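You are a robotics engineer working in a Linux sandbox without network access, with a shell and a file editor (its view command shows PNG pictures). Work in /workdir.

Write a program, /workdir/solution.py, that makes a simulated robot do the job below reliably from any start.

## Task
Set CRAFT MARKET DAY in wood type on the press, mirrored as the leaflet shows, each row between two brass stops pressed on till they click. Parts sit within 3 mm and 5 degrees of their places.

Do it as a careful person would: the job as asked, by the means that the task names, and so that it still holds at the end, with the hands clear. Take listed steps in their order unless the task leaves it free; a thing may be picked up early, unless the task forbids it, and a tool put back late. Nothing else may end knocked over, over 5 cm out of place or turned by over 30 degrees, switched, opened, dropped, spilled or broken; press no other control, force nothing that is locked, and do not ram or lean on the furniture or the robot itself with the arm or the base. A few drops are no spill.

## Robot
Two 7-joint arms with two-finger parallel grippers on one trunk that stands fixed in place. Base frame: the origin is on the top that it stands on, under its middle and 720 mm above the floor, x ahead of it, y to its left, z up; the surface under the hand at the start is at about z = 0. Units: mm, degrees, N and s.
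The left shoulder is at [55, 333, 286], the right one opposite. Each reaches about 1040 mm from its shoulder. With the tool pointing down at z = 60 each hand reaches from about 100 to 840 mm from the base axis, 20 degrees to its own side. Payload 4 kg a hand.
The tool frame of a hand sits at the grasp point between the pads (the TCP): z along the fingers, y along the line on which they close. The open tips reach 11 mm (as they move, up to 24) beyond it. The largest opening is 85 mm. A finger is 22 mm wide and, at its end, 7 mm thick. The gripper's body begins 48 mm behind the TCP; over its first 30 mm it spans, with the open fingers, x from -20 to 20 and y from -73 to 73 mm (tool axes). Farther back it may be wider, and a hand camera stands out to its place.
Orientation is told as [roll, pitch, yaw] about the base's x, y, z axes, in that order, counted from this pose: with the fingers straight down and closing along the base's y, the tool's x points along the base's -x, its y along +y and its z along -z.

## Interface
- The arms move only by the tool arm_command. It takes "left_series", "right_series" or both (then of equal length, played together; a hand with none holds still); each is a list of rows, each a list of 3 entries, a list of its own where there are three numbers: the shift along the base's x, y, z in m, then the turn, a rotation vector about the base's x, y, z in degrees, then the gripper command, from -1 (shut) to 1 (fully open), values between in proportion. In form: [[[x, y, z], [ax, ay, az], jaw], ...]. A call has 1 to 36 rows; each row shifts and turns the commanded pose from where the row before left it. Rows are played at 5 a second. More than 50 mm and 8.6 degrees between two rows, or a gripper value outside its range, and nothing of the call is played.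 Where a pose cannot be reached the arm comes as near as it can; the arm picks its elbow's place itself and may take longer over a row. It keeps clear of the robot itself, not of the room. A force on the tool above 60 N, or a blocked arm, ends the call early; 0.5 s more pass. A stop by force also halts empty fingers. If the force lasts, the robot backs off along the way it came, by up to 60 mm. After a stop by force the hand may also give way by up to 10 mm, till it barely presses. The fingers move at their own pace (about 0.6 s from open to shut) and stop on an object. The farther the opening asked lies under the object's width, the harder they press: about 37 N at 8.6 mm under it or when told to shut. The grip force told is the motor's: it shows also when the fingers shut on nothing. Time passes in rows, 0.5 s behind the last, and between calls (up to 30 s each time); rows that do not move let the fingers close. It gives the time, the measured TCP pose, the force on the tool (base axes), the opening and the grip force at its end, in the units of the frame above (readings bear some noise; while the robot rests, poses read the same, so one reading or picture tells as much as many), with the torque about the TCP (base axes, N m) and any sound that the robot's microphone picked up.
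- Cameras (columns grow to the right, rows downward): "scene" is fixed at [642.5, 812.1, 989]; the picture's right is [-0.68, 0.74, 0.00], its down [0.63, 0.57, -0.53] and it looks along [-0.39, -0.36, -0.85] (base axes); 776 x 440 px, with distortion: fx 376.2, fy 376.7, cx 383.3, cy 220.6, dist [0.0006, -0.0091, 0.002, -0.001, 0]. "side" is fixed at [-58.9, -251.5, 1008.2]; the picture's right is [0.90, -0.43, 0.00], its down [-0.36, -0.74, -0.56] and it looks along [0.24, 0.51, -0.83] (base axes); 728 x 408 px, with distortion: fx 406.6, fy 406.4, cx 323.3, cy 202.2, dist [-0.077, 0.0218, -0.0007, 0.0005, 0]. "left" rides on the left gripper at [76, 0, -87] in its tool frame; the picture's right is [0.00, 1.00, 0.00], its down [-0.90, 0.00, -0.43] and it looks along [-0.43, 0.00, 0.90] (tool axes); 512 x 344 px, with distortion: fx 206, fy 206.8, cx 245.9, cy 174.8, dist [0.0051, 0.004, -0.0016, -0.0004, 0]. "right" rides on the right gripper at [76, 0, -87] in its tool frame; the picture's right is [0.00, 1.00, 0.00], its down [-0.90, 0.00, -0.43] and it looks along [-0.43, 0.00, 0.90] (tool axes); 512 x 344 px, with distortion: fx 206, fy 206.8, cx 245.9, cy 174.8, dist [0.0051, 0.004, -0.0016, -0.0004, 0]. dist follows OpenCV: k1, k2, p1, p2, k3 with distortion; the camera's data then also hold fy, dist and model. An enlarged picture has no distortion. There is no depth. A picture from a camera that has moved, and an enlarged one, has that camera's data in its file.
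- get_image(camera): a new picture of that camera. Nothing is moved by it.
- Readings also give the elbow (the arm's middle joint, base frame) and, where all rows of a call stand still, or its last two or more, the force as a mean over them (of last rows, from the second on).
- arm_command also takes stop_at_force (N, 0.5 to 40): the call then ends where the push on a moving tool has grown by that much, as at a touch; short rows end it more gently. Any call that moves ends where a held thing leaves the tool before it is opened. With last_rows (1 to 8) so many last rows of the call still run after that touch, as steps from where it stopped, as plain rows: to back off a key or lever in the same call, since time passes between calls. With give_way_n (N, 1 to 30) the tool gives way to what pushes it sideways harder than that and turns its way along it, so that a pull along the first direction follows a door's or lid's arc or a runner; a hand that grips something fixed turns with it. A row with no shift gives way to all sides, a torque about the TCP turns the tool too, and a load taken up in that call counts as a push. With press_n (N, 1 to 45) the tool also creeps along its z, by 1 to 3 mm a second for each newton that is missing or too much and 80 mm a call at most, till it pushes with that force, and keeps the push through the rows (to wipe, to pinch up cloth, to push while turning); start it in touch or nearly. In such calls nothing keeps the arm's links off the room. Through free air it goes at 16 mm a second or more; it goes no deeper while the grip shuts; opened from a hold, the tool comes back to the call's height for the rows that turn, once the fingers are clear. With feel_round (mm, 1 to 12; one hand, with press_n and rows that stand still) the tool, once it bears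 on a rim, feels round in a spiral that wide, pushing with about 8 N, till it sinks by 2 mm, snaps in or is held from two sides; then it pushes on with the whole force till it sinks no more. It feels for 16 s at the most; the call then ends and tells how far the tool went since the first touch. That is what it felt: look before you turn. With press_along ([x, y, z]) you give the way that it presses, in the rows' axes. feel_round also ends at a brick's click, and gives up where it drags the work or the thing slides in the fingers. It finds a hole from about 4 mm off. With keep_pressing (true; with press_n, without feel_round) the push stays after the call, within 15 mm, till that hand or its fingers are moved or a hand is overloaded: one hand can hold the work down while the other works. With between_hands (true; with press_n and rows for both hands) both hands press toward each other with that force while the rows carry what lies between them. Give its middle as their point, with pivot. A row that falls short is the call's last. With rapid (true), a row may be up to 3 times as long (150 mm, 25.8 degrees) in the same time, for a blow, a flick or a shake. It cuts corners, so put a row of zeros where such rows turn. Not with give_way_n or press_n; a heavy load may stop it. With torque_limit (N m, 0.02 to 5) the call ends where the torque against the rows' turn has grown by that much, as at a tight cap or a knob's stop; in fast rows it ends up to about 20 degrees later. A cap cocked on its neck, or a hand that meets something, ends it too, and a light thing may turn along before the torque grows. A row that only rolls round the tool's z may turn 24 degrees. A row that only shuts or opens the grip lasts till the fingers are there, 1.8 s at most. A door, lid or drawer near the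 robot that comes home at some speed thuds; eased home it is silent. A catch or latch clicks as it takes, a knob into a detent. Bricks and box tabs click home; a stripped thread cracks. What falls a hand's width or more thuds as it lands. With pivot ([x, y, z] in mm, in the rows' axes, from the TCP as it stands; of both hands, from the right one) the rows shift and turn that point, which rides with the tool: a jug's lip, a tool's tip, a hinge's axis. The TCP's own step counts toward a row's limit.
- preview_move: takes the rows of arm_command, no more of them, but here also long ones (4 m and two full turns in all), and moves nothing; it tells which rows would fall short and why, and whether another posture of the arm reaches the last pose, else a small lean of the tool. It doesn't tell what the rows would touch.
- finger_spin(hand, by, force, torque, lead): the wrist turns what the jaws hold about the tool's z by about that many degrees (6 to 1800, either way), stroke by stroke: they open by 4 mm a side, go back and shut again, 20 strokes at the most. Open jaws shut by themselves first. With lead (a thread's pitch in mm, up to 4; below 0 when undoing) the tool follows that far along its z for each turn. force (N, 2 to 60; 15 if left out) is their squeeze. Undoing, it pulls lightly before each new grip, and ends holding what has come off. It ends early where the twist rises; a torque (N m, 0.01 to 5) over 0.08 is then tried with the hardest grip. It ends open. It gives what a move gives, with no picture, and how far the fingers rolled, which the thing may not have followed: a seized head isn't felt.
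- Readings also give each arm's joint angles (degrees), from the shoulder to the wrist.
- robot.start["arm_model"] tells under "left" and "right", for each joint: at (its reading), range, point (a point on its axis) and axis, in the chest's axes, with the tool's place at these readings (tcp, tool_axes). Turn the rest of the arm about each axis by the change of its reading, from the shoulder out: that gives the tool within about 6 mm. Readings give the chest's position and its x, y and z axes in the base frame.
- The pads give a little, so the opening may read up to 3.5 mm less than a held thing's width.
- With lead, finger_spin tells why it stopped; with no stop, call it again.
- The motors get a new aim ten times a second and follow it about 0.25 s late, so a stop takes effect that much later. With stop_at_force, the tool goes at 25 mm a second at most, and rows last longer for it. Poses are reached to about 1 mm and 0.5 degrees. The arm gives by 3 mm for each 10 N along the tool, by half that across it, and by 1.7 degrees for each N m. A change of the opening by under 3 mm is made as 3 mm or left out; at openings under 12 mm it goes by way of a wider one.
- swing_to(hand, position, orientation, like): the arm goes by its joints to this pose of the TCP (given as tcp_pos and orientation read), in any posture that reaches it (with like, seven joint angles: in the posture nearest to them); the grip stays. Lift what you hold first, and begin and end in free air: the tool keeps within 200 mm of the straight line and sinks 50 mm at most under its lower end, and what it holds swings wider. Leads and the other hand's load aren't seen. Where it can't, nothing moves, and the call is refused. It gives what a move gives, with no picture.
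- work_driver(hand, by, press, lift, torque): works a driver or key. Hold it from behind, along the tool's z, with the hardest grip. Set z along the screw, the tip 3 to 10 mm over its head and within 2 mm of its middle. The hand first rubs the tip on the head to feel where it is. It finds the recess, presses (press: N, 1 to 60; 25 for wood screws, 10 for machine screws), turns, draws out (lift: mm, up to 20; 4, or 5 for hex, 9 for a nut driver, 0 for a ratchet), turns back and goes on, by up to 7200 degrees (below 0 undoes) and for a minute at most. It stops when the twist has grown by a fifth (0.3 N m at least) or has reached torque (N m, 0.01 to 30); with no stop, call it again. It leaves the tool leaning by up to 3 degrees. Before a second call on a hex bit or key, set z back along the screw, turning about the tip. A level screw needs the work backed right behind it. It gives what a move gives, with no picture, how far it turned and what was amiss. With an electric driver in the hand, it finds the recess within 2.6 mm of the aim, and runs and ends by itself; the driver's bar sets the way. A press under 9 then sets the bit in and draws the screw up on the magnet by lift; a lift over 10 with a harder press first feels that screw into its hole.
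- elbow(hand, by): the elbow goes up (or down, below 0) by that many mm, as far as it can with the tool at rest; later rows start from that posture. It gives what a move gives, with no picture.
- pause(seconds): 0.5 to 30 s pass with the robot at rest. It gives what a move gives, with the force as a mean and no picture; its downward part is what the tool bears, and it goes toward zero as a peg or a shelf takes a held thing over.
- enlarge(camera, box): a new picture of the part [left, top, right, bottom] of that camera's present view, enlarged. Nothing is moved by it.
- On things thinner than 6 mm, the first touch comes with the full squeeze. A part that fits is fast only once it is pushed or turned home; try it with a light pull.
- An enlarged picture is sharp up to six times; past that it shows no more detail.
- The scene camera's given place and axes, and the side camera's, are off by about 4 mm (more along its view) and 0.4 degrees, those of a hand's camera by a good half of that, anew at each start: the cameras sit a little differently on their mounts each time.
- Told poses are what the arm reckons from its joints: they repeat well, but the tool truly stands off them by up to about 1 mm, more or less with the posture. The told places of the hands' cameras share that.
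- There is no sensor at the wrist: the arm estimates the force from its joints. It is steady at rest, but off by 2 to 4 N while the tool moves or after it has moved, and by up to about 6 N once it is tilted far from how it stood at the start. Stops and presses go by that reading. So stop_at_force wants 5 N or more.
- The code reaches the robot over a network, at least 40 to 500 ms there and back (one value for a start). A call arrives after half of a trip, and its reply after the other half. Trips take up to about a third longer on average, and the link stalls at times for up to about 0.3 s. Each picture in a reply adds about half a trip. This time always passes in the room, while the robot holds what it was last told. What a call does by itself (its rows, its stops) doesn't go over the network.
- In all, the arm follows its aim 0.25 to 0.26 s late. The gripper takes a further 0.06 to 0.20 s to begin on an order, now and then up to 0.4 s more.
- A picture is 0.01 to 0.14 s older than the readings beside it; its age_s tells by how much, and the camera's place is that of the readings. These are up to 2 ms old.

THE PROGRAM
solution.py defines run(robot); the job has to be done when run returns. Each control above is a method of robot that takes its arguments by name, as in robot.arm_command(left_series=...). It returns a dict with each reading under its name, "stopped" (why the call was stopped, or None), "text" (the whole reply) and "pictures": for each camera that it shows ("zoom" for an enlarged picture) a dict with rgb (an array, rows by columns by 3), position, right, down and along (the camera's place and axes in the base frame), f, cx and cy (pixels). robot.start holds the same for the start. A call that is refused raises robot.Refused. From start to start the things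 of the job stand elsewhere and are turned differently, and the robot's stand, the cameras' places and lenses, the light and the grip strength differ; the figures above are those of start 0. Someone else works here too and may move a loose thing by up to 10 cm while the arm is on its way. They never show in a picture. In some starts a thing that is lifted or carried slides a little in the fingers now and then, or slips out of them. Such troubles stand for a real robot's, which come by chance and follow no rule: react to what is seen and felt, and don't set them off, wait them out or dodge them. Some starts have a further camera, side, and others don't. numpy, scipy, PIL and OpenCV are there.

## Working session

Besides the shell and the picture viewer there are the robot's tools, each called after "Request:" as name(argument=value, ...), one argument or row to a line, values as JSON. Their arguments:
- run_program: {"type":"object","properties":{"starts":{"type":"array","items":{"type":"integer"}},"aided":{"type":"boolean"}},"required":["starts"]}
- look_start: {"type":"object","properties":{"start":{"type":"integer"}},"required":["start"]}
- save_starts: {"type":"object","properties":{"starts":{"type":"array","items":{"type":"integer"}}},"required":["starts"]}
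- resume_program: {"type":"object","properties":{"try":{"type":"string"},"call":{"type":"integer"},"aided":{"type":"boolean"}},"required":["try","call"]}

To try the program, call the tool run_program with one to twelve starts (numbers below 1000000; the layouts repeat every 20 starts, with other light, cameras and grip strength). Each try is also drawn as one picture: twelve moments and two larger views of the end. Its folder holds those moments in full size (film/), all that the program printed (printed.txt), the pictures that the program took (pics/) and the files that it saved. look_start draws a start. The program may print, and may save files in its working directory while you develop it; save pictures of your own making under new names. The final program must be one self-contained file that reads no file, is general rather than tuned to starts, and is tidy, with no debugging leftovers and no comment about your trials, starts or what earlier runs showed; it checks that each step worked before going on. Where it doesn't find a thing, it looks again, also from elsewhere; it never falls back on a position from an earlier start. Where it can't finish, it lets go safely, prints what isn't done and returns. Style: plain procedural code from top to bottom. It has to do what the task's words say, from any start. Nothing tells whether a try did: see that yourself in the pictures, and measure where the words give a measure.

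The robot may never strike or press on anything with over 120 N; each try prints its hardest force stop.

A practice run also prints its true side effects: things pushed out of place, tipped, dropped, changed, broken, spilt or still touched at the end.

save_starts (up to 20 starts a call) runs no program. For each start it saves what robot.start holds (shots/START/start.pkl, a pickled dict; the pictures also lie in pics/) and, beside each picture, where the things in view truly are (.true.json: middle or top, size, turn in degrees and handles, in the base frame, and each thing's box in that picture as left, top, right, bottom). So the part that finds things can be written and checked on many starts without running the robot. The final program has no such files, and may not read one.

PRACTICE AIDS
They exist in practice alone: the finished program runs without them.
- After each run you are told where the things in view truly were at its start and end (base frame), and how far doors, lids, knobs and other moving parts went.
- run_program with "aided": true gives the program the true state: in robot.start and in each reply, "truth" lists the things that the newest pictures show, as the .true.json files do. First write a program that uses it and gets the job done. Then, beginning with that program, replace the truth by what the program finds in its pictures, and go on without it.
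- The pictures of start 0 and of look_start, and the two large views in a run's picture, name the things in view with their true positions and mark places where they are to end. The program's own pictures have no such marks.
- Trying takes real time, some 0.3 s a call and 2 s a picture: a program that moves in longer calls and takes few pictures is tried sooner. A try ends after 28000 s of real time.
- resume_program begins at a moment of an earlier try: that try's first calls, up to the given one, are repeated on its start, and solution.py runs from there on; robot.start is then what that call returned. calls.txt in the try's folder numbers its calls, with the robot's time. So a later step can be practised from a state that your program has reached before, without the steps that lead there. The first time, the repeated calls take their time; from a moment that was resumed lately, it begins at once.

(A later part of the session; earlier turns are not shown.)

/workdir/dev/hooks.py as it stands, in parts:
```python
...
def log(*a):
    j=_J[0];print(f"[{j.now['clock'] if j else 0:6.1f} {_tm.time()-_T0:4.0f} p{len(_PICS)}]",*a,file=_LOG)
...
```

Request:
run_program(
  starts=[41,42,43,44,45,47,48,49,52,53],
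)

```text
start 41: the program ran to its end; ended at 1486 s after 1062 calls; force stops 0; side effects: none; picture: runs/018_start41/film.png
truly, at the start (base frame, mm): wooden letter c middle [31.0, 657.0, 12.0], turned -109.0 degrees; wooden letter r middle [241.0, -167.0, 12.0], turned -57.0 degrees; wooden letter a middle [309.0, 669.0, 12.0], turned -62.0 degrees; wooden letter f middle [115.0, -161.0, 12.0], turned -93.0 degrees; wooden letter t middle [31.0, 565.0, 12.0], turned -101.0 degrees; wooden letter m middle [72.0, -93.0, 12.0], turned -65.0 degrees; wooden letter a middle [326.0, 753.0, 12.0], turned -90.0 degrees; wooden letter r middle [297.0, -90.0, 12.0], turned 156.0 degrees; wooden letter k middle [230.0, 693.0, 12.0], turned -70.0 degrees; wooden letter e middle [446.0, 66.0, 12.0], turned -129.0 degrees; wooden letter t middle [312.0, 589.0, 12.0], turned -127.0 degrees; wooden letter d middle [214.0, -9.0, 12.0], turned -83.0 degrees; wooden letter a middle [107.0, 38.0, 12.0], turned -97.0 degrees; wooden letter y middle [131.0, 607.0, 12.0], turned -85.0 degrees; brass stop middle [179.0, 82.0, 7.0], turned -104.0 degrees; brass stop middle [226.0, 93.0, 7.0], turned -93.0 degrees
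truly, at the end (base frame, mm): wooden letter c middle [312.0, 235.0, 32.0], turned -90.0 degrees; wooden letter r middle [240.0, 295.0, 32.0], turned -90.0 degrees; wooden letter a middle [312.0, 303.0, 32.0], turned -90.0 degrees; wooden letter f middle [312.0, 336.0, 32.0], turned -90.0 degrees; wooden letter t middle [240.0, 393.0, 32.0], turned -90.0 degrees; wooden letter m middle [240.0, 216.0, 32.0], turned -90.0 degrees; wooden letter a middle [240.0, 258.0, 32.0], turned -90.0 degrees; wooden letter r middle [312.0, 267.0, 32.0], turned -90.0 degrees; wooden letter k middle [240.0, 331.0, 32.0], turned -90.0 degrees; wooden letter e middle [240.0, 364.0, 32.0], turned -90.0 degrees; wooden letter t middle [312.0, 363.0, 32.0], turned -90.0 degrees; wooden letter d middle [168.0, 259.0, 32.0], turned -90.0 degrees; wooden letter a middle [168.0, 296.0, 32.0], turned -90.0 degrees; wooden letter y middle [168.0, 336.0, 32.0], turned -90.0 degrees; brass stop middle [168.0, 231.0, 32.0], turned -73.0 degrees; brass stop middle [312.0, 210.0, 32.0], turned 41.0 degrees
Gave up: row 11 steps farther than a row can; nothing moved
Not done: the left stop of CRAFT, the left stop of MARKET, the left stop of DAY

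start 42: the program ran to its end; ended at 1134 s after 872 calls; force stops 0; side effects: none; picture: runs/018_start42/film.png
truly, at the start (base frame, mm): wooden letter c middle [91.0, 731.0, 12.0], turned 137.0 degrees; wooden letter r middle [373.0, -133.0, 12.0], turned -91.0 degrees; wooden letter a middle [360.0, 608.0, 12.0], turned -83.0 degrees; wooden letter f middle [235.0, -93.0, 12.0], turned -119.0 degrees; wooden letter t middle [92.0, 614.0, 12.0], turned -70.0 degrees; wooden letter m middle [119.0, 52.0, 12.0], turned -90.0 degrees; wooden letter a middle [319.0, 799.0, 12.0], turned -103.0 degrees; wooden letter r middle [258.0, 1.0, 12.0], turned -25.0 degrees; wooden letter k middle [296.0, 715.0, 12.0], turned -125.0 degrees; wooden letter e middle [369.0, -9.0, 12.0], turned -58.0 degrees; wooden letter t middle [268.0, 635.0, 12.0], turned -90.0 degrees; wooden letter d middle [408.0, 117.0, 12.0], turned -70.0 degrees; wooden letter a middle [194.0, 76.0, 12.0], turned -107.0 degrees; wooden letter y middle [193.0, 624.0, 12.0], turned -57.0 degrees; brass stop middle [136.0, 146.0, 7.0], turned -147.0 degrees; brass stop middle [260.0, 117.0, 7.0], turned -83.0 degrees
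truly, at the end (base frame, mm): wooden letter c middle [362.0, 286.0, 32.0], turned -89.0 degrees; wooden letter r middle [290.0, 344.0, 32.0], turned -90.0 degrees; wooden letter a middle [362.0, 355.0, 32.0], turned -90.0 degrees; wooden letter f middle [362.0, 388.0, 32.0], turned -90.0 degrees; wooden letter t middle [362.0, 416.0, 32.0], turned -90.0 degrees; wooden letter m middle [290.0, 265.0, 32.0], turned -90.0 degrees; wooden letter a middle [218.0, 346.0, 32.0], turned -90.0 degrees; wooden letter r middle [362.0, 318.0, 32.0], turned -89.0 degrees; wooden letter k middle [290.0, 379.0, 32.0], turned -90.0 degrees; wooden letter e middle [290.0, 414.0, 32.0], turned -90.0 degrees; wooden letter t middle [290.0, 442.0, 32.0], turned -90.0 degrees; wooden letter d middle [218.0, 309.0, 32.0], turned -90.0 degrees; wooden letter a middle [290.0, 308.0, 32.0], turned -90.0 degrees; wooden letter y middle [218.0, 387.0, 32.0], turned -90.0 degrees; brass stop middle [290.0, 233.0, 32.0], turned -147.0 degrees; brass stop middle [218.0, 281.0, 32.0], turned -159.0 degrees
Gave up: 548.5692175540195 is not a number from -400 to 400
Not done: the left stop of CRAFT, the left stop of MARKET, the left stop of DAY

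start 43: the program ran to its end; ended at 778 s after 693 calls; force stops 0; side effects: none; picture: runs/018_start43/film.png
truly, at the start (base frame, mm): wooden letter c middle [187.0, 831.0, 12.0], turned 133.0 degrees; wooden letter r middle [415.0, -60.0, 12.0], turned -89.0 degrees; wooden letter a middle [363.0, 664.0, 12.0], turned -93.0 degrees; wooden letter f middle [341.0, -124.0, 12.0], turned -124.0 degrees; wooden letter t middle [220.0, 704.0, 12.0], turned -59.0 degrees; wooden letter m middle [95.0, 77.0, 12.0], turned -106.0 degrees; wooden letter a middle [390.0, 795.0, 12.0], turned -99.0 degrees; wooden letter r middle [274.0, -30.0, 12.0], turned -69.0 degrees; wooden letter k middle [299.0, 763.0, 12.0], turned -101.0 degrees; wooden letter e middle [420.0, 56.0, 12.0], turned -123.0 degrees; wooden letter t middle [256.0, 636.0, 12.0], turned -67.0 degrees; wooden letter d middle [197.0, 115.0, 12.0], turned -108.0 degrees; wooden letter a middle [199.0, 51.0, 12.0], turned -102.0 degrees; wooden letter y middle [126.0, 565.0, 12.0], turned -110.0 degrees; brass stop middle [132.0, 193.0, 7.0], turned -87.0 degrees; brass stop middle [289.0, 149.0, 7.0], turned -83.0 degrees
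truly, at the end (base frame, mm): wooden letter c middle [362.0, 285.0, 32.0], turned -90.0 degrees; wooden letter r middle [290.0, 344.0, 32.0], turned -90.0 degrees; wooden letter a middle [362.0, 354.0, 32.0], turned -90.0 degrees; wooden letter f middle [362.0, 386.0, 32.0], turned -90.0 degrees; wooden letter t middle [290.0, 441.0, 32.0], turned -90.0 degrees; wooden letter m middle [290.0, 266.0, 32.0], turned -90.0 degrees; wooden letter a middle [218.0, 346.0, 32.0], turned -90.0 degrees; wooden letter r middle [362.0, 318.0, 32.0], turned -90.0 degrees; wooden letter k middle [290.0, 381.0, 32.0], turned -90.0 degrees; wooden letter e middle [290.0, 413.0, 32.0], turned -90.0 degrees; wooden letter t middle [362.0, 414.0, 32.0], turned -90.0 degrees; wooden letter d middle [218.0, 309.0, 32.0], turned -90.0 degrees; wooden letter a middle [290.0, 308.0, 32.0], turned -90.0 degrees; wooden letter y middle [218.0, 387.0, 32.0], turned -90.0 degrees; brass stop middle [290.0, 233.0, 32.0], turned 151.0 degrees; brass stop middle [362.0, 260.0, 32.0], turned 67.0 degrees

start 44: the program ran to its end; ended at 886 s after 657 calls; force stops 0; side effects: none; picture: runs/018_start44/film.png
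truly, at the start (base frame, mm): wooden letter c middle [61.0, 766.0, 12.0], turned -161.0 degrees; wooden letter r middle [366.0, -29.0, 12.0], turned -68.0 degrees; wooden letter a middle [371.0, 670.0, 12.0], turned -106.0 degrees; wooden letter f middle [229.0, -57.0, 12.0], turned -60.0 degrees; wooden letter t middle [250.0, 702.0, 12.0], turned 127.0 degrees; wooden letter m middle [122.0, -41.0, 12.0], turned -66.0 degrees; wooden letter a middle [256.0, 810.0, 12.0], turned 43.0 degrees; wooden letter r middle [242.0, 45.0, 12.0], turned -167.0 degrees; wooden letter k middle [346.0, 734.0, 12.0], turned -80.0 degrees; wooden letter e middle [426.0, 40.0, 12.0], turned 15.0 degrees; wooden letter t middle [211.0, 637.0, 12.0], turned -95.0 degrees; wooden letter d middle [405.0, 116.0, 12.0], turned -74.0 degrees; wooden letter a middle [120.0, 64.0, 12.0], turned 119.0 degrees; wooden letter y middle [101.0, 615.0, 12.0], turned -95.0 degrees; brass stop middle [179.0, 124.0, 7.0], turned -74.0 degrees; brass stop middle [276.0, 109.0, 7.0], turned -123.0 degrees
truly, at the end (base frame, mm): wooden letter c middle [362.0, 285.0, 32.0], turned -90.0 degrees; wooden letter r middle [290.0, 344.0, 32.0], turned -91.0 degrees; wooden letter a middle [362.0, 353.0, 32.0], turned -90.0 degrees; wooden letter f middle [362.0, 385.0, 32.0], turned -90.0 degrees; wooden letter t middle [290.0, 441.0, 32.0], turned -90.0 degrees; wooden letter m middle [290.0, 266.0, 32.0], turned -90.0 degrees; wooden letter a middle [290.0, 308.0, 32.0], turned -90.0 degrees; wooden letter r middle [362.0, 317.0, 32.0], turned -90.0 degrees; wooden letter k middle [290.0, 380.0, 32.0], turned -91.0 degrees; wooden letter e middle [290.0, 413.0, 32.0], turned -90.0 degrees;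 wooden letter t middle [362.0, 414.0, 32.0], turned -90.0 degrees; wooden letter d middle [218.0, 309.0, 32.0], turned -90.0 degrees; wooden letter a middle [218.0, 346.0, 32.0], turned -90.0 degrees; wooden letter y middle [218.0, 386.0, 32.0], turned -90.0 degrees; brass stop middle [362.0, 260.0, 32.0], turned -149.0 degrees; brass stop middle [218.0, 281.0, 32.0], turned -63.0 degrees

start 45: the program ran to its end; ended at 1051 s after 707 calls; force stops 0; side effects: none; picture: runs/018_start45/film.png
truly, at the start (base frame, mm): wooden letter c middle [174.0, 763.0, 12.0], turned -53.0 degrees; wooden letter r middle [306.0, -113.0, 12.0], turned -40.0 degrees; wooden letter a middle [377.0, 640.0, 12.0], turned -110.0 degrees; wooden letter f middle [223.0, -198.0, 12.0], turned -73.0 degrees; wooden letter t middle [54.0, 654.0, 12.0], turned -95.0 degrees; wooden letter m middle [134.0, -60.0, 12.0], turned -101.0 degrees; wooden letter a middle [266.0, 772.0, 12.0], turned -54.0 degrees; wooden letter r middle [224.0, -109.0, 12.0], turned -111.0 degrees; wooden letter k middle [274.0, 697.0, 12.0], turned -66.0 degrees; wooden letter e middle [413.0, -5.0, 12.0], turned -80.0 degrees; wooden letter t middle [156.0, 582.0, 12.0], turned -72.0 degrees; wooden letter d middle [247.0, 31.0, 12.0], turned -109.0 degrees; wooden letter a middle [126.0, 4.0, 12.0], turned -85.0 degrees; wooden letter y middle [17.0, 531.0, 12.0], turned -86.0 degrees; brass stop middle [144.0, 68.0, 7.0], turned -156.0 degrees; brass stop middle [211.0, 92.0, 7.0], turned -80.0 degrees
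truly, at the end (base frame, mm): wooden letter c middle [312.0, 235.0, 32.0], turned -90.0 degrees; wooden letter r middle [312.0, 268.0, 32.0], turned -90.0 degrees; wooden letter a middle [312.0, 304.0, 32.0], turned -90.0 degrees; wooden letter f middle [312.0, 337.0, 32.0], turned -90.0 degrees; wooden letter t middle [240.0, 394.0, 32.0], turned -90.0 degrees; wooden letter m middle [240.0, 216.0, 32.0], turned -90.0 degrees; wooden letter a middle [240.0, 258.0, 32.0], turned -90.0 degrees; wooden letter r middle [240.0, 295.0, 32.0], turned -90.0 degrees; wooden letter k middle [240.0, 330.0, 32.0], turned -90.0 degrees; wooden letter e middle [240.0, 362.0, 32.0], turned -90.0 degrees; wooden letter t middle [312.0, 365.0, 32.0], turned -90.0 degrees; wooden letter d middle [168.0, 259.0, 32.0], turned -90.0 degrees; wooden letter a middle [168.0, 296.0, 32.0], turned -90.0 degrees; wooden letter y middle [17.0, 531.0, 12.0], turned -86.0 degrees; brass stop middle [240.0, 183.0, 32.0], turned -141.0 degrees; brass stop middle [168.0, 231.0, 32.0], turned -156.0 degrees
Gave up: a part that is needed can't be found or reached
Not done: the Y of DAY, the left stop of CRAFT, the left stop of MARKET, the left stop of DAY

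start 47: the program ran to its end; ended at 1257 s after 812 calls; force stops 0; side effects: none; picture: runs/018_start47/film.png
truly, at the start (base frame, mm): wooden letter c middle [278.0, 792.0, 12.0], turned -35.0 degrees; wooden letter r middle [252.0, -179.0, 12.0], turned -93.0 degrees; wooden letter a middle [331.0, 519.0, 12.0], turned -69.0 degrees; wooden letter f middle [234.0, -45.0, 12.0], turned -65.0 degrees; wooden letter t middle [175.0, 673.0, 12.0], turned -116.0 degrees; wooden letter m middle [143.0, -72.0, 12.0], turned -74.0 degrees; wooden letter a middle [328.0, 668.0, 12.0], turned -93.0 degrees; wooden letter r middle [347.0, -116.0, 12.0], turned -102.0 degrees; wooden letter k middle [251.0, 685.0, 12.0], turned -100.0 degrees; wooden letter e middle [383.0, -13.0, 12.0], turned -58.0 degrees; wooden letter t middle [168.0, 585.0, 12.0], turned -73.0 degrees; wooden letter d middle [201.0, 40.0, 12.0], turned -88.0 degrees; wooden letter a middle [98.0, 58.0, 12.0], turned -92.0 degrees; wooden letter y middle [77.0, 601.0, 12.0], turned -97.0 degrees; brass stop middle [78.0, 110.0, 7.0], turned -81.0 degrees; brass stop middle [256.0, 68.0, 7.0], turned -88.0 degrees
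truly, at the end (base frame, mm): wooden letter c middle [312.0, 235.0, 32.0], turned -90.0 degrees; wooden letter r middle [240.0, 295.0, 32.0], turned -90.0 degrees; wooden letter a middle [312.0, 305.0, 32.0], turned -90.0 degrees; wooden letter f middle [312.0, 337.0, 32.0], turned -90.0 degrees; wooden letter t middle [240.0, 391.0, 32.0], turned -90.0 degrees; wooden letter m middle [240.0, 216.0, 32.0], turned -90.0 degrees; wooden letter a middle [168.0, 296.0, 32.0], turned -90.0 degrees; wooden letter r middle [312.0, 268.0, 32.0], turned -90.0 degrees; wooden letter k middle [240.0, 330.0, 32.0], turned -90.0 degrees; wooden letter e middle [240.0, 362.0, 32.0], turned -90.0 degrees; wooden letter t middle [312.0, 364.0, 32.0], turned -90.0 degrees; wooden letter d middle [168.0, 259.0, 32.0], turned -90.0 degrees; wooden letter a middle [240.0, 259.0, 32.0], turned -90.0 degrees; wooden letter y middle [168.0, 336.0, 32.0], turned -90.0 degrees; brass stop middle [168.0, 231.0, 32.0], turned -111.0 degrees; brass stop middle [240.0, 183.0, 32.0], turned -133.0 degrees

start 48: the program ran to its end; ended at 914 s after 628 calls; force stops 0; side effects: none; picture: runs/018_start48/film.png
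truly, at the start (base frame, mm): wooden letter c middle [206.0, 774.0, 12.0], turned -117.0 degrees; wooden letter r middle [403.0, -110.0, 12.0], turned -82.0 degrees; wooden letter a middle [380.0, 693.0, 12.0], turned -108.0 degrees; wooden letter f middle [241.0, -137.0, 12.0], turned 21.0 degrees; wooden letter t middle [101.0, 688.0, 12.0], turned -115.0 degrees; wooden letter m middle [103.0, 111.0, 12.0], turned -96.0 degrees; wooden letter a middle [359.0, 827.0, 12.0], turned 69.0 degrees; wooden letter r middle [212.0, -28.0, 12.0], turned -114.0 degrees; wooden letter k middle [185.0, 653.0, 12.0], turned -69.0 degrees; wooden letter e middle [415.0, 6.0, 12.0], turned -126.0 degrees; wooden letter t middle [327.0, 625.0, 12.0], turned -99.0 degrees; wooden letter d middle [231.0, 56.0, 12.0], turned -90.0 degrees; wooden letter a middle [91.0, 188.0, 12.0], turned -102.0 degrees; wooden letter y middle [133.0, 583.0, 12.0], turned -75.0 degrees; brass stop middle [226.0, 121.0, 7.0], turned 157.0 degrees; brass stop middle [389.0, 105.0, 7.0], turned -64.0 degrees
truly, at the end (base frame, mm): wooden letter c middle [362.0, 286.0, 32.0], turned -90.0 degrees; wooden letter r middle [290.0, 344.0, 32.0], turned -90.0 degrees; wooden letter a middle [362.0, 355.0, 32.0], turned -90.0 degrees; wooden letter f middle [362.0, 387.0, 32.0], turned -90.0 degrees; wooden letter t middle [304.0, 133.0, 12.0], turned -120.0 degrees; wooden letter m middle [290.0, 266.0, 32.0], turned -90.0 degrees; wooden letter a middle [218.0, 346.0, 32.0], turned -90.0 degrees; wooden letter r middle [362.0, 318.0, 32.0], turned -89.0 degrees; wooden letter k middle [290.0, 379.0, 32.0], turned -90.0 degrees; wooden letter e middle [290.0, 413.0, 32.0], turned -90.0 degrees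; wooden letter t middle [362.0, 416.0, 32.0], turned -90.0 degrees; wooden letter d middle [218.0, 309.0, 32.0], turned -90.0 degrees; wooden letter a middle [290.0, 308.0, 32.0], turned -90.0 degrees; wooden letter y middle [218.0, 386.0, 32.0], turned -90.0 degrees; brass stop middle [218.0, 281.0, 32.0], turned 52.0 degrees; brass stop middle [290.0, 233.0, 32.0], turned -78.0 degrees
Gave up: a part that is needed can't be found or reached
Not done: the T of MARKET, the left stop of CRAFT, the left stop of MARKET, the left stop of DAY

start 49: the program ran to its end; ended at 845 s after 585 calls; force stops 0; side effects: none; picture: runs/018_start49/film.png
truly, at the start (base frame, mm): wooden letter c middle [194.0, 817.0, 12.0], turned -109.0 degrees; wooden letter r middle [402.0, -48.0, 12.0], turned -119.0 degrees; wooden letter a middle [393.0, 697.0, 12.0], turned -120.0 degrees; wooden letter f middle [164.0, -99.0, 12.0], turned -87.0 degrees; wooden letter t middle [176.0, 747.0, 12.0], turned -105.0 degrees; wooden letter m middle [174.0, -19.0, 12.0], turned -115.0 degrees; wooden letter a middle [280.0, 793.0, 12.0], turned -127.0 degrees; wooden letter r middle [293.0, -11.0, 12.0], turned -100.0 degrees; wooden letter k middle [282.0, 699.0, 12.0], turned -92.0 degrees; wooden letter e middle [469.0, 58.0, 12.0], turned -81.0 degrees; wooden letter t middle [209.0, 680.0, 12.0], turned -104.0 degrees; wooden letter d middle [243.0, 50.0, 12.0], turned -99.0 degrees; wooden letter a middle [75.0, 88.0, 12.0], turned 83.0 degrees; wooden letter y middle [135.0, 659.0, 12.0], turned -78.0 degrees; brass stop middle [139.0, 154.0, 7.0], turned 56.0 degrees; brass stop middle [282.0, 128.0, 7.0], turned -80.0 degrees
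truly, at the end (base frame, mm): wooden letter c middle [362.0, 285.0, 32.0], turned -90.0 degrees; wooden letter r middle [290.0, 346.0, 32.0], turned -90.0 degrees; wooden letter a middle [362.0, 354.0, 32.0], turned -90.0 degrees; wooden letter f middle [362.0, 386.0, 32.0], turned -90.0 degrees; wooden letter t middle [290.0, 442.0, 32.0], turned -90.0 degrees; wooden letter m middle [290.0, 266.0, 32.0], turned -90.0 degrees; wooden letter a middle [290.0, 308.0, 32.0], turned -90.0 degrees; wooden letter r middle [362.0, 317.0, 32.0], turned -90.0 degrees; wooden letter k middle [290.0, 381.0, 32.0], turned -90.0 degrees; wooden letter e middle [290.0, 413.0, 32.0], turned -90.0 degrees; wooden letter t middle [362.0, 414.0, 32.0], turned -90.0 degrees; wooden letter d middle [218.0, 309.0, 32.0], turned -90.0 degrees; wooden letter a middle [218.0, 346.0, 32.0], turned -90.0 degrees; wooden letter y middle [218.0, 387.0, 32.0], turned -90.0 degrees; brass stop middle [290.0, 233.0, 32.0], turned 119.0 degrees; brass stop middle [362.0, 260.0, 32.0], turned 71.0 degrees

start 52: the program ran to its end; ended at 947 s after 644 calls; force stops 0; side effects: none; picture: runs/018_start52/film.png
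truly, at the start (base frame, mm): wooden letter c middle [51.0, 714.0, 12.0], turned -93.0 degrees; wooden letter r middle [363.0, -145.0, 12.0], turned -77.0 degrees; wooden letter a middle [370.0, 573.0, 12.0], turned -8.0 degrees; wooden letter f middle [197.0, -190.0, 12.0], turned -77.0 degrees; wooden letter t middle [134.0, 635.0, 12.0], turned -90.0 degrees; wooden letter m middle [100.0, -59.0, 12.0], turned 64.0 degrees; wooden letter a middle [296.0, 729.0, 12.0], turned 79.0 degrees; wooden letter r middle [227.0, -87.0, 12.0], turned -74.0 degrees; wooden letter k middle [270.0, 645.0, 12.0], turned -101.0 degrees; wooden letter e middle [319.0, -38.0, 12.0], turned -76.0 degrees; wooden letter t middle [240.0, 586.0, 12.0], turned -87.0 degrees; wooden letter d middle [200.0, -17.0, 12.0], turned -87.0 degrees; wooden letter a middle [160.0, 62.0, 12.0], turned -87.0 degrees; wooden letter y middle [48.0, 573.0, 12.0], turned -116.0 degrees; brass stop middle [75.0, 93.0, 7.0], turned -128.0 degrees; brass stop middle [223.0, 76.0, 7.0], turned -54.0 degrees
truly, at the end (base frame, mm): wooden letter c middle [312.0, 235.0, 32.0], turned -90.0 degrees; wooden letter r middle [240.0, 295.0, 32.0], turned -90.0 degrees; wooden letter a middle [240.0, 258.0, 32.0], turned -90.0 degrees; wooden letter f middle [312.0, 337.0, 32.0], turned -90.0 degrees; wooden letter t middle [240.0, 392.0, 32.0], turned -90.0 degrees; wooden letter m middle [240.0, 216.0, 32.0], turned -90.0 degrees; wooden letter a middle [168.0, 296.0, 32.0], turned -90.0 degrees; wooden letter r middle [312.0, 267.0, 32.0], turned -90.0 degrees; wooden letter k middle [240.0, 330.0, 32.0], turned -90.0 degrees; wooden letter e middle [240.0, 363.0, 32.0], turned -91.0 degrees; wooden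 letter t middle [312.0, 364.0, 32.0], turned -90.0 degrees; wooden letter d middle [168.0, 259.0, 32.0], turned -90.0 degrees; wooden letter a middle [312.0, 303.0, 32.0], turned -90.0 degrees; wooden letter y middle [168.0, 337.0, 32.0], turned -90.0 degrees; brass stop middle [240.0, 183.0, 32.0], turned -158.0 degrees; brass stop middle [312.0, 210.0, 32.0], turned 171.0 degrees
Gave up: 500.24253095665347 is not a number from -400 to 400
Not done: the left stop of DAY

start 53: the program ran to its end; ended at 1110 s after 814 calls; force stops 0; side effects: none; picture: runs/018_start53/film.png
truly, at the start (base frame, mm): wooden letter c middle [164.0, 777.0, 12.0], turned -114.0 degrees; wooden letter r middle [277.0, -145.0, 12.0], turned -65.0 degrees; wooden letter a middle [387.0, 665.0, 12.0], turned -53.0 degrees; wooden letter f middle [156.0, -148.0, 12.0], turned -87.0 degrees; wooden letter t middle [209.0, 626.0, 12.0], turned -39.0 degrees; wooden letter m middle [180.0, -56.0, 12.0], turned -86.0 degrees; wooden letter a middle [362.0, 746.0, 12.0], turned -67.0 degrees; wooden letter r middle [302.0, -82.0, 12.0], turned -101.0 degrees; wooden letter k middle [298.0, 661.0, 12.0], turned -112.0 degrees; wooden letter e middle [437.0, -3.0, 12.0], turned -25.0 degrees; wooden letter t middle [260.0, 551.0, 12.0], turned -92.0 degrees; wooden letter d middle [252.0, 12.0, 12.0], turned -71.0 degrees; wooden letter a middle [112.0, 27.0, 12.0], turned -91.0 degrees; wooden letter y middle [84.0, 571.0, 12.0], turned -52.0 degrees; brass stop middle [123.0, 78.0, 7.0], turned -89.0 degrees; brass stop middle [268.0, 99.0, 7.0], turned -90.0 degrees
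truly, at the end (base frame, mm): wooden letter c middle [362.0, 235.0, 32.0], turned -90.0 degrees; wooden letter r middle [290.0, 295.0, 32.0], turned -90.0 degrees; wooden letter a middle [362.0, 304.0, 32.0], turned -90.0 degrees; wooden letter f middle [362.0, 336.0, 32.0], turned -90.0 degrees; wooden letter t middle [290.0, 392.0, 32.0], turned -90.0 degrees; wooden letter m middle [290.0, 216.0, 32.0], turned -90.0 degrees; wooden letter a middle [290.0, 259.0, 32.0], turned -90.0 degrees; wooden letter r middle [362.0, 268.0, 32.0], turned -90.0 degrees; wooden letter k middle [290.0, 332.0, 32.0], turned -90.0 degrees; wooden letter e middle [290.0, 364.0, 32.0], turned -90.0 degrees; wooden letter t middle [362.0, 363.0, 32.0], turned -90.0 degrees; wooden letter d middle [218.0, 260.0, 32.0], turned -91.0 degrees; wooden letter a middle [218.0, 297.0, 32.0], turned -90.0 degrees; wooden letter y middle [218.0, 337.0, 32.0], turned -90.0 degrees; brass stop middle [218.0, 231.0, 32.0], turned -89.0 degrees; brass stop middle [362.0, 210.0, 32.0], turned 60.0 degrees
```

```bash
cd /workdir; cat > dev/an.sh <<'E'
#!/bin/bash
# anomalies with their step
for d in runs/$1_start${2:-*}; do echo "== $d"; awk '/STEP/{s=$0;sub(/.*STEP the /,"",s);next} /\] !|\] END/{l=$0;sub(/ +[0-9]+ p/," p",l); if(s!=p){print "  # " s;p=s}; print substr(l,1,'${3:-150}')}' $d/log.txt; done
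E
chmod +x dev/an.sh; for s in 43 44 49 47 53 52; do dev/an.sh 018 $s 140 | awk '!/preview/' | head -40; done
```

```text
== runs/018_start43
  # Y of DAY
[ 539.1 p72] !plan relay Y left 3.37 50.8 [ -2.   0.  26.   0. -10.   0.] [-217. -164.   27.  -20.  -10.    0.] [238.  80.  26.  -0. -10.  -
[ 612.0 p79] !  travel left [ 53.  30. 101. 135.  10.   0.] False [  -3.   26.  -30.  134. -126.  -41.   32.] 
[ 620.2 p79] !  travel left [ 53.  30. 101. 135.  10.   0.] False [ -86.   19.  -23.   85. -173.  -78.  173.] 
[ 620.2 p79] !  travel left [ 45.  39.  92. 135.  20.   0.] False [ -86.   19.  -23.   85. -173.  -78.  173.] 
[ 620.2 p79] !  travel left [ 45.  39.  92. 135.  20.   0.] False [ -86.   19.  -23.   85. -173.  -78.  173.] 
[ 620.2 p79] !  travel left [ 62.  37. 101. 120.  10.   0.] False [ -86.   19.  -23.   85. -173.  -78.  173.] 
[ 620.2 p79] !  travel left [ 62.  37. 101. 120.  10.   0.] False [ -86.   19.  -23.   85. -173.  -78.  173.] 
[ 640.2 p82] !  travel left [-93. -72.  92. 180.  20.   0.] False [  24.   24.  -22.  137. -152.  -42.    6.] 
[ 647.7 p82] !  travel left [-93. -72.  92. 180.  20.   0.] False [ -87.   19.  -25.   84. -172.  -79.  172.] 
[ 647.7 p82] !  travel left [-103.  -72.   82.  180.   30.    0.] False [ -87.   19.  -25.   84. -172.  -79.  172.] 
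[ 647.7 p82] !  travel left [-103.  -72.   82.  180.   30.    0.] False [ -87.   19.  -25.   84. -172.  -79.  172.] 
[ 647.7 p82] !  travel left [-85. -44.  92. 150.  20.  -0.] False [ -87.   19.  -25.   84. -172.  -79.  172.] 
[ 647.7 p82] !  travel left [-85. -44.  92. 150.  20.  -0.] False [ -87.   19.  -25.   84. -172.  -79.  172.] 
  # left stop of CRAFT
[ 665.2 p83] !  travel left [-235.   94.   88.  180.    0.   -0.] False [ -87.   20.  -25.   84. -172.  -79.  172.] 
[ 665.2 p83] !  travel left [-235.   94.   88.  180.    0.   -0.] False [ -87.   20.  -25.   84. -172.  -79.  172.] 
[ 665.2 p83] ! picked False 28.1 [0. 0. 0. 0. 0. 0.]
[ 671.8 p83] ! can_deliver False
[ 671.8 p83] ! picked False 28.1 [0. 0. 0. 0. 0. 0.]
  # left stop of MARKET
[ 705.2 p86] ! can_deliver False
[ 705.2 p86] ! picked False 28.1 [0. 0. 0. 0. 0. 0.]
  # left stop of DAY
[ 778.0 p92] END
== runs/018_start44
  # A of DAY
[ 580.8 p68] !plan relay A right 3.28 39 [ -0.  -2.  28.  90. -10.   0.] [ 284. -168.   27.  -61.  -10.    0.] [319.  42.  28. -60. -10.  -0
  # Y of DAY
[ 631.1 p73] !plan relay Y left 3.7 50.8 [ 0.  0. 25.  0.  0.  0.] [-265. -190.   24.   -5.    0.    0.] [-280. -280.   25.  -60.    0.    0
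[ 705.3 p80] !  travel left [137. -15.  92. -15.  20.  -0.] False [-20.  28.  24. 127. 138. -46. -27.] 
[ 714.4 p80] !  travel left [137. -15.  92. -15.  20.  -0.] False [ -33.   19.   37.   86.  169.  -79. -168.] 
[ 714.4 p80] !  travel left [139.  -0.  92.   0.  20.   0.] False [ -33.   19.   37.   86.  169.  -79. -168.] 
[ 714.4 p80] !  travel left [139.  -0.  92.   0.  20.   0.] False [ -33.   19.   37.   86.  169.  -79. -168.] 
[ 729.5 p82] !  travel left [ 94. -58.  93.  15.  20.   0.] False [-12.  25.  40. 130. 148. -44. -14.] 
[ 739.7 p82] !  travel left [ 94. -58.  93.  15.  20.   0.] False [ -38.   18.   30.   86.  171.  -78. -171.] 
[ 739.7 p82] !  travel left [104. -55.  82.  15.  30.   0.] False [ -38.   18.   30.   86.  171.  -78. -171.] 
[ 739.7 p82] !  travel left [104. -55.  82.  15.  30.   0.] False [ -38.   18.   30.   86.  171.  -78. -171.] 
[ 739.7 p82] !  travel left [ 97. -39.  82.  30.  30.  -0.] False [ -38.   18.   30.   86.  171.  -78. -171.] 
[ 739.7 p82] !  travel left [ 97. -39.  82.  30.  30.  -0.] False [ -38.   18.   30.   86.  171.  -78. -171.] 
  # left stop of DAY
[ 835.5 p89] !  travel left [-226. -120.   90.   75.   20.   -0.] False [ 29.  32.  52. 136. 169. -28. -90.] 
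[ 844.2 p89] !  travel left [-226. -120.   90.   75.   20.   -0.] False [ -43.   18.   24.   86.  173.  -78. -172.] 
[ 844.2 p89] ! picked False 28.2 [-0.  0.  0.  0.  0.  0.]
[ 886.2 p92] END
== runs/018_start49
  # right stop of MARKET
[ 147.7 p15] ! doubt stop
[ 159.5 p16] ! picked False 28.2 [0. 0. 0. 0. 0. 0.]
  # left stop of DAY
[ 845.2 p94] END
== runs/018_start47
  # R of CRAFT
[ 259.2 p25] ! doubt R
[ 259.2 p25] ! picked False 58.4 [0. 0. 0. 0. 0. 0.]
  # D of DAY
[ 634.7 p68] ! seat_letter False
  # A of DAY
[ 682.5 p74] ! seat_letter False
  # Y of DAY
[ 696.3 p77] !plan relay Y left 7.81 50.8 [ -2.   0.  26.   0. -10.   0.] [-302. -162.   25.   -7.  -10.    0.] [-322.   -1.   26.   30.  -1
[ 793.4 p88] ! take_back the A of MARKET
  # A of MARKET
[ 793.4 p88] !stray A [38. -0. 21. -1.  4. -1.] lean 4 low 19.9
[ 793.4 p88] !plan relay A right 2.81 50.8 [-1.  0. 25.  0. -5.  0.] [39.  0. 46. -1. -1. -1.] [279.  40.  28.   0.  -5.  -0.]
[ 825.7 p89] !stray R [ 5. -0. 19. -0. -0.  0.] lean 0 low 19.1
[ 825.7 p89] !plan relay R right 2.71 50.8 [ 0.  0. 25.  0.  0.  0.] [ 5. -0. 44.  0. -0. -0.] [ 120. -200.   28.   60.    0.    0.]
[ 853.6 p90] !stray K [-31.  -0.  21.  -0.   0.  -0.] lean 0 low 20.7
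[ 853.6 p90] !plan relay K right 3.05 50.8 [ 1.  0. 25.  0.  5.  0.] [-30.  -0.  46.  -0.   5.  -0.] [  81. -279.   28.   30.    5.   -0.]
[ 859.9 p90] ! can_deliver False
[ 859.9 p90] ! picked False 58.8 [0. 0. 0. 0. 0. 0.]
[ 859.9 p90] !stray K [-31.  -0.  21.  -0.   0.  -0.] lean 0 low 20.7
[ 859.9 p90] !plan relay K right 3.2 50.8 [ 1.  0. 25.  0.  5.  0.] [-30.  -0.  46.  -0.   5.  -0.] [ 121. -279.   28.   60.    5.    0.]
[ 895.4 p91] !stray E [-64.  -0.  19.  -0.  -1.  -0.] lean 1 low 18.8
[ 895.4 p91] !plan relay E right 3.76 50.8 [ 1.  0. 25.  0.  5.  0.] [-63.   0.  44.  -0.   4.  -0.] [361. 200.  28.   0.   5.   0.]
[ 922.1 p92] !stray T [-92.   0.  19.  -0.  -0.   0.] lean 0 low 19.0
[ 922.1 p92] !plan relay T left 3.79 50.8 [ -8.   0.  29.   0. -25.   0.] [-100.    0.   48.    0.  -25.   -0.] [-288.   40.   32.    0.  -2
  # left stop of DAY
[1257.0 p127] END
== runs/018_start53
  # C of CRAFT
[ 194.2 p21] ! doubt C
[ 195.9 p22] ! picked False 58.8 [0. 0. 0. 0. 0. 0.]
  # A of DAY
[ 577.8 p70] !plan relay A right 3.13 39 [  0.   5.  29. -90. -20.   0.] [ 274. -173.   29.  -91.  -20.   -0.] [ 160. -195.   29.  -90.  -20
  # Y of DAY
[ 689.5 p85] ! take_back the A of MARKET
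  # A of MARKET
[ 689.5 p85] !stray A [40.  0. 20.  1.  5.  0.] lean 5 low 18.0
[ 689.5 p85] !plan relay A right 2.68 50.8 [ 0.  0. 25.  0.  0.  0.] [42. -0. 45.  0.  5.  1.] [240.  40.  28.  -0.   0.   0.]
[ 718.4 p86] !stray R [ 5.  0. 20.  0. -0.  0.] lean 0 low 19.4
[ 718.4 p86] !plan relay R right 2.8 50.8 [ 0.  0. 25.  0.  0.  0.] [ 5.  0. 45.  0. -0.  0.] [ 160. -200.   28.   -0.    0.    0.]
[ 738.0 p87] !stray K [-31.   0.  19.   0.  -1.  -0.] lean 1 low 18.8
[ 738.0 p87] !plan relay K right 2.85 50.8 [ 1.  0. 25.  0.  5.  0.] [-30.   0.  44.  -0.   4.   0.] [241. 120.  28.  -0.   5.   0.]
[ 759.1 p88] !stray E [-63.  -0.  19.  -0.  -1.  -0.] lean 1 low 18.8
[ 759.1 p88] !plan relay E right 3.37 50.8 [ 2.  0. 25.  0. 10.  0.] [-61.  -0.  44.  -0.   9.  -0.] [ 122. -280.   28.   -0.   10.    0.]
[ 783.6 p89] !stray T [-93.  -0.  19.   0.   0.   0.] lean 0 low 19.0
[ 783.6 p89] !plan relay T left 3.03 50.8 [ -4.   0.  27. 180.  15.   0.] [-97.  -0.  47. 180.  15.  -0.] [-284.  120.   30.  180.   15.    
  # left stop of DAY
[1109.5 p124] END
== runs/018_start52
  # F of CRAFT
[ 303.9 p33] ! doubt F
[ 325.6 p35] ! picked False 58.7 [0. 0. 0. 0. 0. 0.]
  # M of MARKET
[ 397.9 p43] !plan relay M left 3.33 46 [ -0.  -4.  28.  90. -20.   0.] [ 361. -136.   28. -116.  -20.    0.] [ 244.  -38.   28. -150.  -20.
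  # D of DAY
[ 655.0 p71] ! seat_letter False
  # A of DAY
[ 690.0 p75] !  travel left [ 10. -72.  88.  -0.  40.  -0.] False [-72.  66. -17.  51.   2. 102. 160.] 0
[ 690.0 p75] !  travel left [ 10. -72.  88.  -0.  40.  -0.] False [-72.  66. -17.  51.   2. 102. 160.] 60
[ 709.3 p77] ! seat_letter False
  # left stop of DAY
[ 887.9 p99] ! deliver None
[ 887.9 p99] ! free_hand True [-82. -73.  91. 180.  50.  -0.]
[ 922.1 p101] !  travel left [ 36.  27.  93. 150.  20.  -0.] False [ -31.   15.  -33.  140. -163.  -29.  119.] 
[ 929.9 p101] !  travel left [ 36.  27.  93. 150.  20.  -0.] False [ -68.   19.  -25.   85. -172.  -78.  172.] 
[ 946.5 p101] END
```

```bash
cd /workdir; for s in 45 48; do dev/an.sh 018 $s 170 | awk '!/preview/' | head -30; done; tail -32 runs/018_start52/log.txt | cut -c1-330
```

```text
== runs/018_start45
  # F of CRAFT
[ 383.0 p41] ! slid [ 0.01 -0.86 -0.13 -0.22 -0.35  0.04] in hand [-2.72 -0.69  3.06 -0.3   2.35 -0.04]
[ 383.0 p41] ! deliver None
[ 383.0 p41] ! free_hand True [ -40.   71.   89. -180.   20.    0.]
[ 397.2 p41] !  travel left [112.  45.  92. -30.  20.  -0.] False [-71.  36.  -6. 111. -17.  46. 139.] 
  # M of MARKET
[ 497.6 p55] !match_any ['D', 'A', 'Y'] [ 316. -122.   22.] [52, 53, 54] None
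  # A of MARKET
[ 583.6 p62] ! seat_letter False
  # K of MARKET
[ 667.1 p72] ! seat_letter False
  # A of DAY
[ 810.2 p90] !plan relay A left 3.55 39 [  0.   2.  28. -90. -10.   0.] [ 295. -110.   28.  -84.  -10.    0.] [240.  82.  28. -90. -10.   0.]
  # Y of DAY
[ 923.0 p99] !  travel left [-239. -230.  112. -120.   10.    0.] False [ -68.   15.   12.  136. -176.  -37.   31.] 
[ 930.9 p99] !  travel left [-239. -230.  112. -120.   10.    0.] False [ -81.   23.  -45.   84. -164.  -79.  165.] 
[ 930.9 p99] !  travel left [-258. -234.  104. -135.   20.    0.] False [ -81.   23.  -45.   84. -164.  -79.  165.] 
[ 930.9 p99] !  travel left [-258. -234.  104. -135.   20.    0.] False [ -81.   23.  -45.   84. -164.  -79.  165.] 
[ 930.9 p99] !  travel left [-268. -243.   93. -135.   30.    0.] False [ -81.   23.  -45.   84. -164.  -79.  165.] 
[ 930.9 p99] !  travel left [-268. -243.   93. -135.   30.    0.] False [ -81.   23.  -45.   84. -164.  -79.  165.] 
[ 930.9 p99] !  travel left [-239. -230.  112. -120.   10.    0.] False [ -81.   23.  -45.   84. -164.  -79.  165.] 
[ 930.9 p99] !  travel left [-239. -230.  112. -120.   10.    0.] False [ -81.   23.  -45.   84. -164.  -79.  165.] 
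[ 930.9 p99] !  travel left [-258. -234.  104. -135.   20.    0.] False [ -81.   23.  -45.   84. -164.  -79.  165.] 
[ 930.9 p99] !  travel left [-258. -234.  104. -135.   20.    0.] False [ -81.   23.  -45.   84. -164.  -79.  165.] 
[ 930.9 p99] !  travel left [-254. -214.  112. -150.   10.    0.] False [ -81.   23.  -45.   84. -164.  -79.  165.] 
[ 930.9 p99] !  travel left [-254. -214.  112. -150.   10.    0.] False [ -81.   23.  -45.   84. -164.  -79.  165.] 
[1015.8 p106] !  travel left [-284. -288.  231. -120.   20.    0.] False [ -69.   19.  -27.   85. -171.  -78.  172.] 
[1015.8 p106] !  travel left [-284. -288.  231. -120.   20.    0.] False [ -69.   19.  -27.   85. -171.  -78.  172.] 
[1015.8 p106] !  travel left [-323. -303.  216. -135.   30.    0.] False [ -69.   19.  -27.   85. -171.  -78.  172.] 
== runs/018_start48
  # right stop of CRAFT
[ 110.7 p13] ! doubt stop
[ 121.2 p14] ! picked False 28.1 [0. 0. 0. 0. 0. 0.]
  # Y of DAY
[ 679.8 p86] ! take_back the E of MARKET
  # E of MARKET
[ 679.8 p86] !stray E [-64.  -0.  21.  -0.   6.   0.] lean 6 low 19.0
[ 679.8 p86] !plan relay E left 3.13 50.8 [ -5.   0.  24. 180.  20.   0.] [ -66.   -0.   45. -180.   14.    0.] [236.   2.  27. 150.  20.   0.]
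[ 701.2 p87] !stray T [-91.  -0.  19.   0.  -0.   0.] lean 0 low 18.8
[ 701.2 p87] !plan relay T left 3.05 50.8 [ -3.   0.  28. 180.  10.   0.] [ -94.   -0.   47. -180.   10.   -0.] [237. 120.  31. 180.  10.   0.]
[ 706.2 p88] ! doubt T
[ 769.9 p96] ! picked False 58.9 [-0.  0.  0.  0.  0.  0.]
  # T of MARKET
[ 841.2 p105] !  travel left [ 250. -366.  195.  -90.   40.    0.] False [-58.  17.   2.  86.  -0.  77.   1.] 
[ 841.2 p105] !  travel left [ 250. -366.  195.  -90.   40.    0.] False [-58.  17.   2.  86.  -0.  77.   1.] 
[ 910.1 p114] !plan None T
[ 913.9 p114] END
[ 919.0  695 p100]   in_place R True [ 0.4   0.23  0.97  0.46 -0.5  -0.18]
[ 919.0  695 p100]     fit [ 0.55 -0.22 -1.33  0.14 -0.02  0.  ] 0.89
[ 919.0  695 p100]     fit [ 0.98  0.58  1.55  0.83 -0.58 -0.5 ] 0.83
[ 919.0  695 p100]   in_place A True [ 1.48  0.15  1.59 -0.59 -1.14  0.03]
[ 919.0  695 p100]     fit [ 0.56 -0.32 -1.37  0.06 -0.01  0.  ] 0.89
[ 919.0  695 p100]     fit [-0.04 -0.03  0.11 -0.18 -0.08  0.13] 0.68
[ 919.0  695 p100]   in_place F True [-0.48 -0.03  0.68 -0.03 -0.13  0.01]
[ 919.0  695 p100]   in_place T False [-0.54  0.6   0.6   0.3   0.9   0.04]
[ 922.1  697 p100]    travel left [-43.  51. 109. -45.   0.   0.] True [ -31.   15.  -33.  140. -163.  -29.  119.] 
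[ 922.1  698 p101]  scan [-65.  73.  32.] True [] 1 [[29.0, 40.0], [-284.0, -354.0]]
[ 922.1  698 p101]     fit [-0.15 -0.14 -0.07 -0.33  0.17 -0.01] 0.74
[ 922.1  698 p101]     fit [ 1.6  -0.38 -1.32 -0.21 -0.31  0.13] 0.72
[ 922.1  698 p101]   in_place T True [ 1.04  0.22 -0.75  0.1   0.59  0.17]
[ 922.1  698 p101]   in_place M False [ 0.03 -0.2   0.6   0.57 -0.22 -0.3 ]
[ 922.1  698 p101] !   preview left [[290, 343, 110, -135, 0, 0], [330, 321, 120, -220, -8, 0], [267, 265, 93, -300, 20, 0]] left hand would fall short: row 4 (row 4: joint 6, 7 at its end (1 is at the shoulder); short by 12.0 mm and 13.0 degrees; another posture of the arm reaches the last pose)
[ 922.1  699 p101] !   preview left [[290, 343, 110, -135, 0, 0], [312, 359, 116, -167, 4, 0], [343, 326, 113, -201, 9, 0], [350, 301, 110, -231, 12, 0], [320, 254, 106, -266, 17, 0], [267, 265, 93, -300, 20, 0]] left hand would fall short: row 5 (row 5: joint 6, 7 at its end (1 is at the shoulder); short by 22.0 mm and 15.0 deg
[ 922.1  699 p101] !   preview left [[290, 343, 110, -135, 0, 0], [333, 170, 115, -243, -12, 0], [267, 265, 93, -300, 20, 0]] left hand would fall short: row 4 (row 4: joint 6, 7 at its end (1 is at the shoulder); short by 15.0 mm and 9.0 degrees; another posture of the arm reaches the last pose)
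[ 922.1  700 p101] !   preview left [[290, 343, 110, -135, 0, 0], [402, 340, 205, -182, 5, 0], [463, 357, 201, -210, 11, 0], [405, 267, 197, -261, 14, 0], [267, 265, 93, -300, 20, 0]] left hand would fall short: row 4 (row 4: joint 6, 7 at its end (1 is at the shoulder); short by 114.0 mm and 27.0 degrees; another posture of the
[ 922.1  701 p101] !   preview left [[290, 343, 110, -135, 0, 0], [402, 471, 209, -170, 10, 0], [469, 386, 205, -200, 12, 0], [398, 289, 202, -226, 8, 0], [393, 306, 199, -254, 13, 0], [267, 265, 93, -300, 20, 0]] left hand would fall short: row 5 (row 5: joint 6, 7 at its end (1 is at the shoulder); short by 93.0 mm and 26.0 de
[ 922.1  701 p101] !  travel left [ 36.  27.  93. 150.  20.  -0.] False [ -31.   15.  -33.  140. -163.  -29.  119.] 
[ 927.4  704 p101]     elbow {'hand': 'left', 'by': 79.6725546473391} [39.9, 558.0, 638.9] [105.9, 455.9, 685.1] None
[ 929.9  704 p101]    travel left [-359.   97.  310.  -40.    0.    0.] True [ -68.   19.  -25.   85. -172.  -78.  172.] 
[ 929.9  704 p101] !   preview left [[337, 659, 310, -130, 0, 0], [342, 406, 173, -218, -8, 0], [267, 265, 93, -300, 20, 0]] left hand would fall short: row 4 (row 4: joint 6, 7 at its end (1 is at the shoulder); short by 28.0 mm and 14.0 degrees; another posture of the arm reaches the last pose)
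[ 929.9  704 p101] !   preview left [[337, 659, 310, -130, 0, 0], [324, 569, 315, -238, 16, 0], [267, 265, 93, -300, 20, 0]] left hand would fall short: row 2, 3, 4 (row 2: joint 6, 7 at its end (1 is at the shoulder); short by 30.0 mm and 38.0 degrees; another posture of the arm reaches the last pose)
[ 929.9  705 p101] !   preview left [[337, 659, 310, -130, 0, 0], [397, 512, 283, -260, 15, 0], [267, 265, 93, -300, 20, 0]] left hand would fall short: row 2, 3, 4 (row 2: joint 6, 7 at its end (1 is at the shoulder); short by 8.0 mm and 9.0 degrees; another posture of the arm reaches the last pose)
[ 929.9  705 p101] !   preview left [[337, 659, 310, -130, 0, 0], [265, 635, 231, -221, -2, 0], [335, 441, 120, -280, 12, 0], [267, 265, 93, -300, 20, 0]] left hand would fall short: row 2, 3, 4, 5 (row 2: joint 6, 7 at its end (1 is at the shoulder); short by 31.0 mm and 27.0 degrees; another posture of the arm reaches the last
[ 929.9  705 p101] !   preview left [[337, 659, 310, -130, 0, 0], [415, 619, 319, -174, 4, 0], [433, 480, 265, -209, 11, 0], [409, 373, 211, -256, 16, 0], [267, 265, 93, -300, 20, 0]] left hand would fall short: row 3, 4 (row 3: joint 6, 7 at its end (1 is at the shoulder); short by 38.0 mm and 16.0 degrees; another posture of t
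[ 929.9  706 p101] !  travel left [ 36.  27.  93. 150.  20.  -0.] False [ -68.   19.  -25.   85. -172.  -78.  172.] 
[ 937.4  709 p101] !   preview left [[261, 255, 103, 60, 10, 0], [334, 364, 121, 74, 11, 0], [337, 659, 310, 230, 0, 0]] left hand would fall short: row 1, 2 (row 1: joint 6, 7 at its end (1 is at the shoulder); short by 121.0 mm and 12.0 degrees; another posture of the arm reaches the last pose)
[ 943.2  713 p101]     elbow {'hand': 'left', 'by': 169.5119256148945} [33.1, 657.9, 548.1] [100.9, 463.1, 683.1] None
[ 946.5  713 p101]    travel left [-359.   97.  310.  -40.    0.    0.] True [ -70.   20.  -29.   84. -170.  -79.  171.] 
[ 946.5  713 p101] END
```

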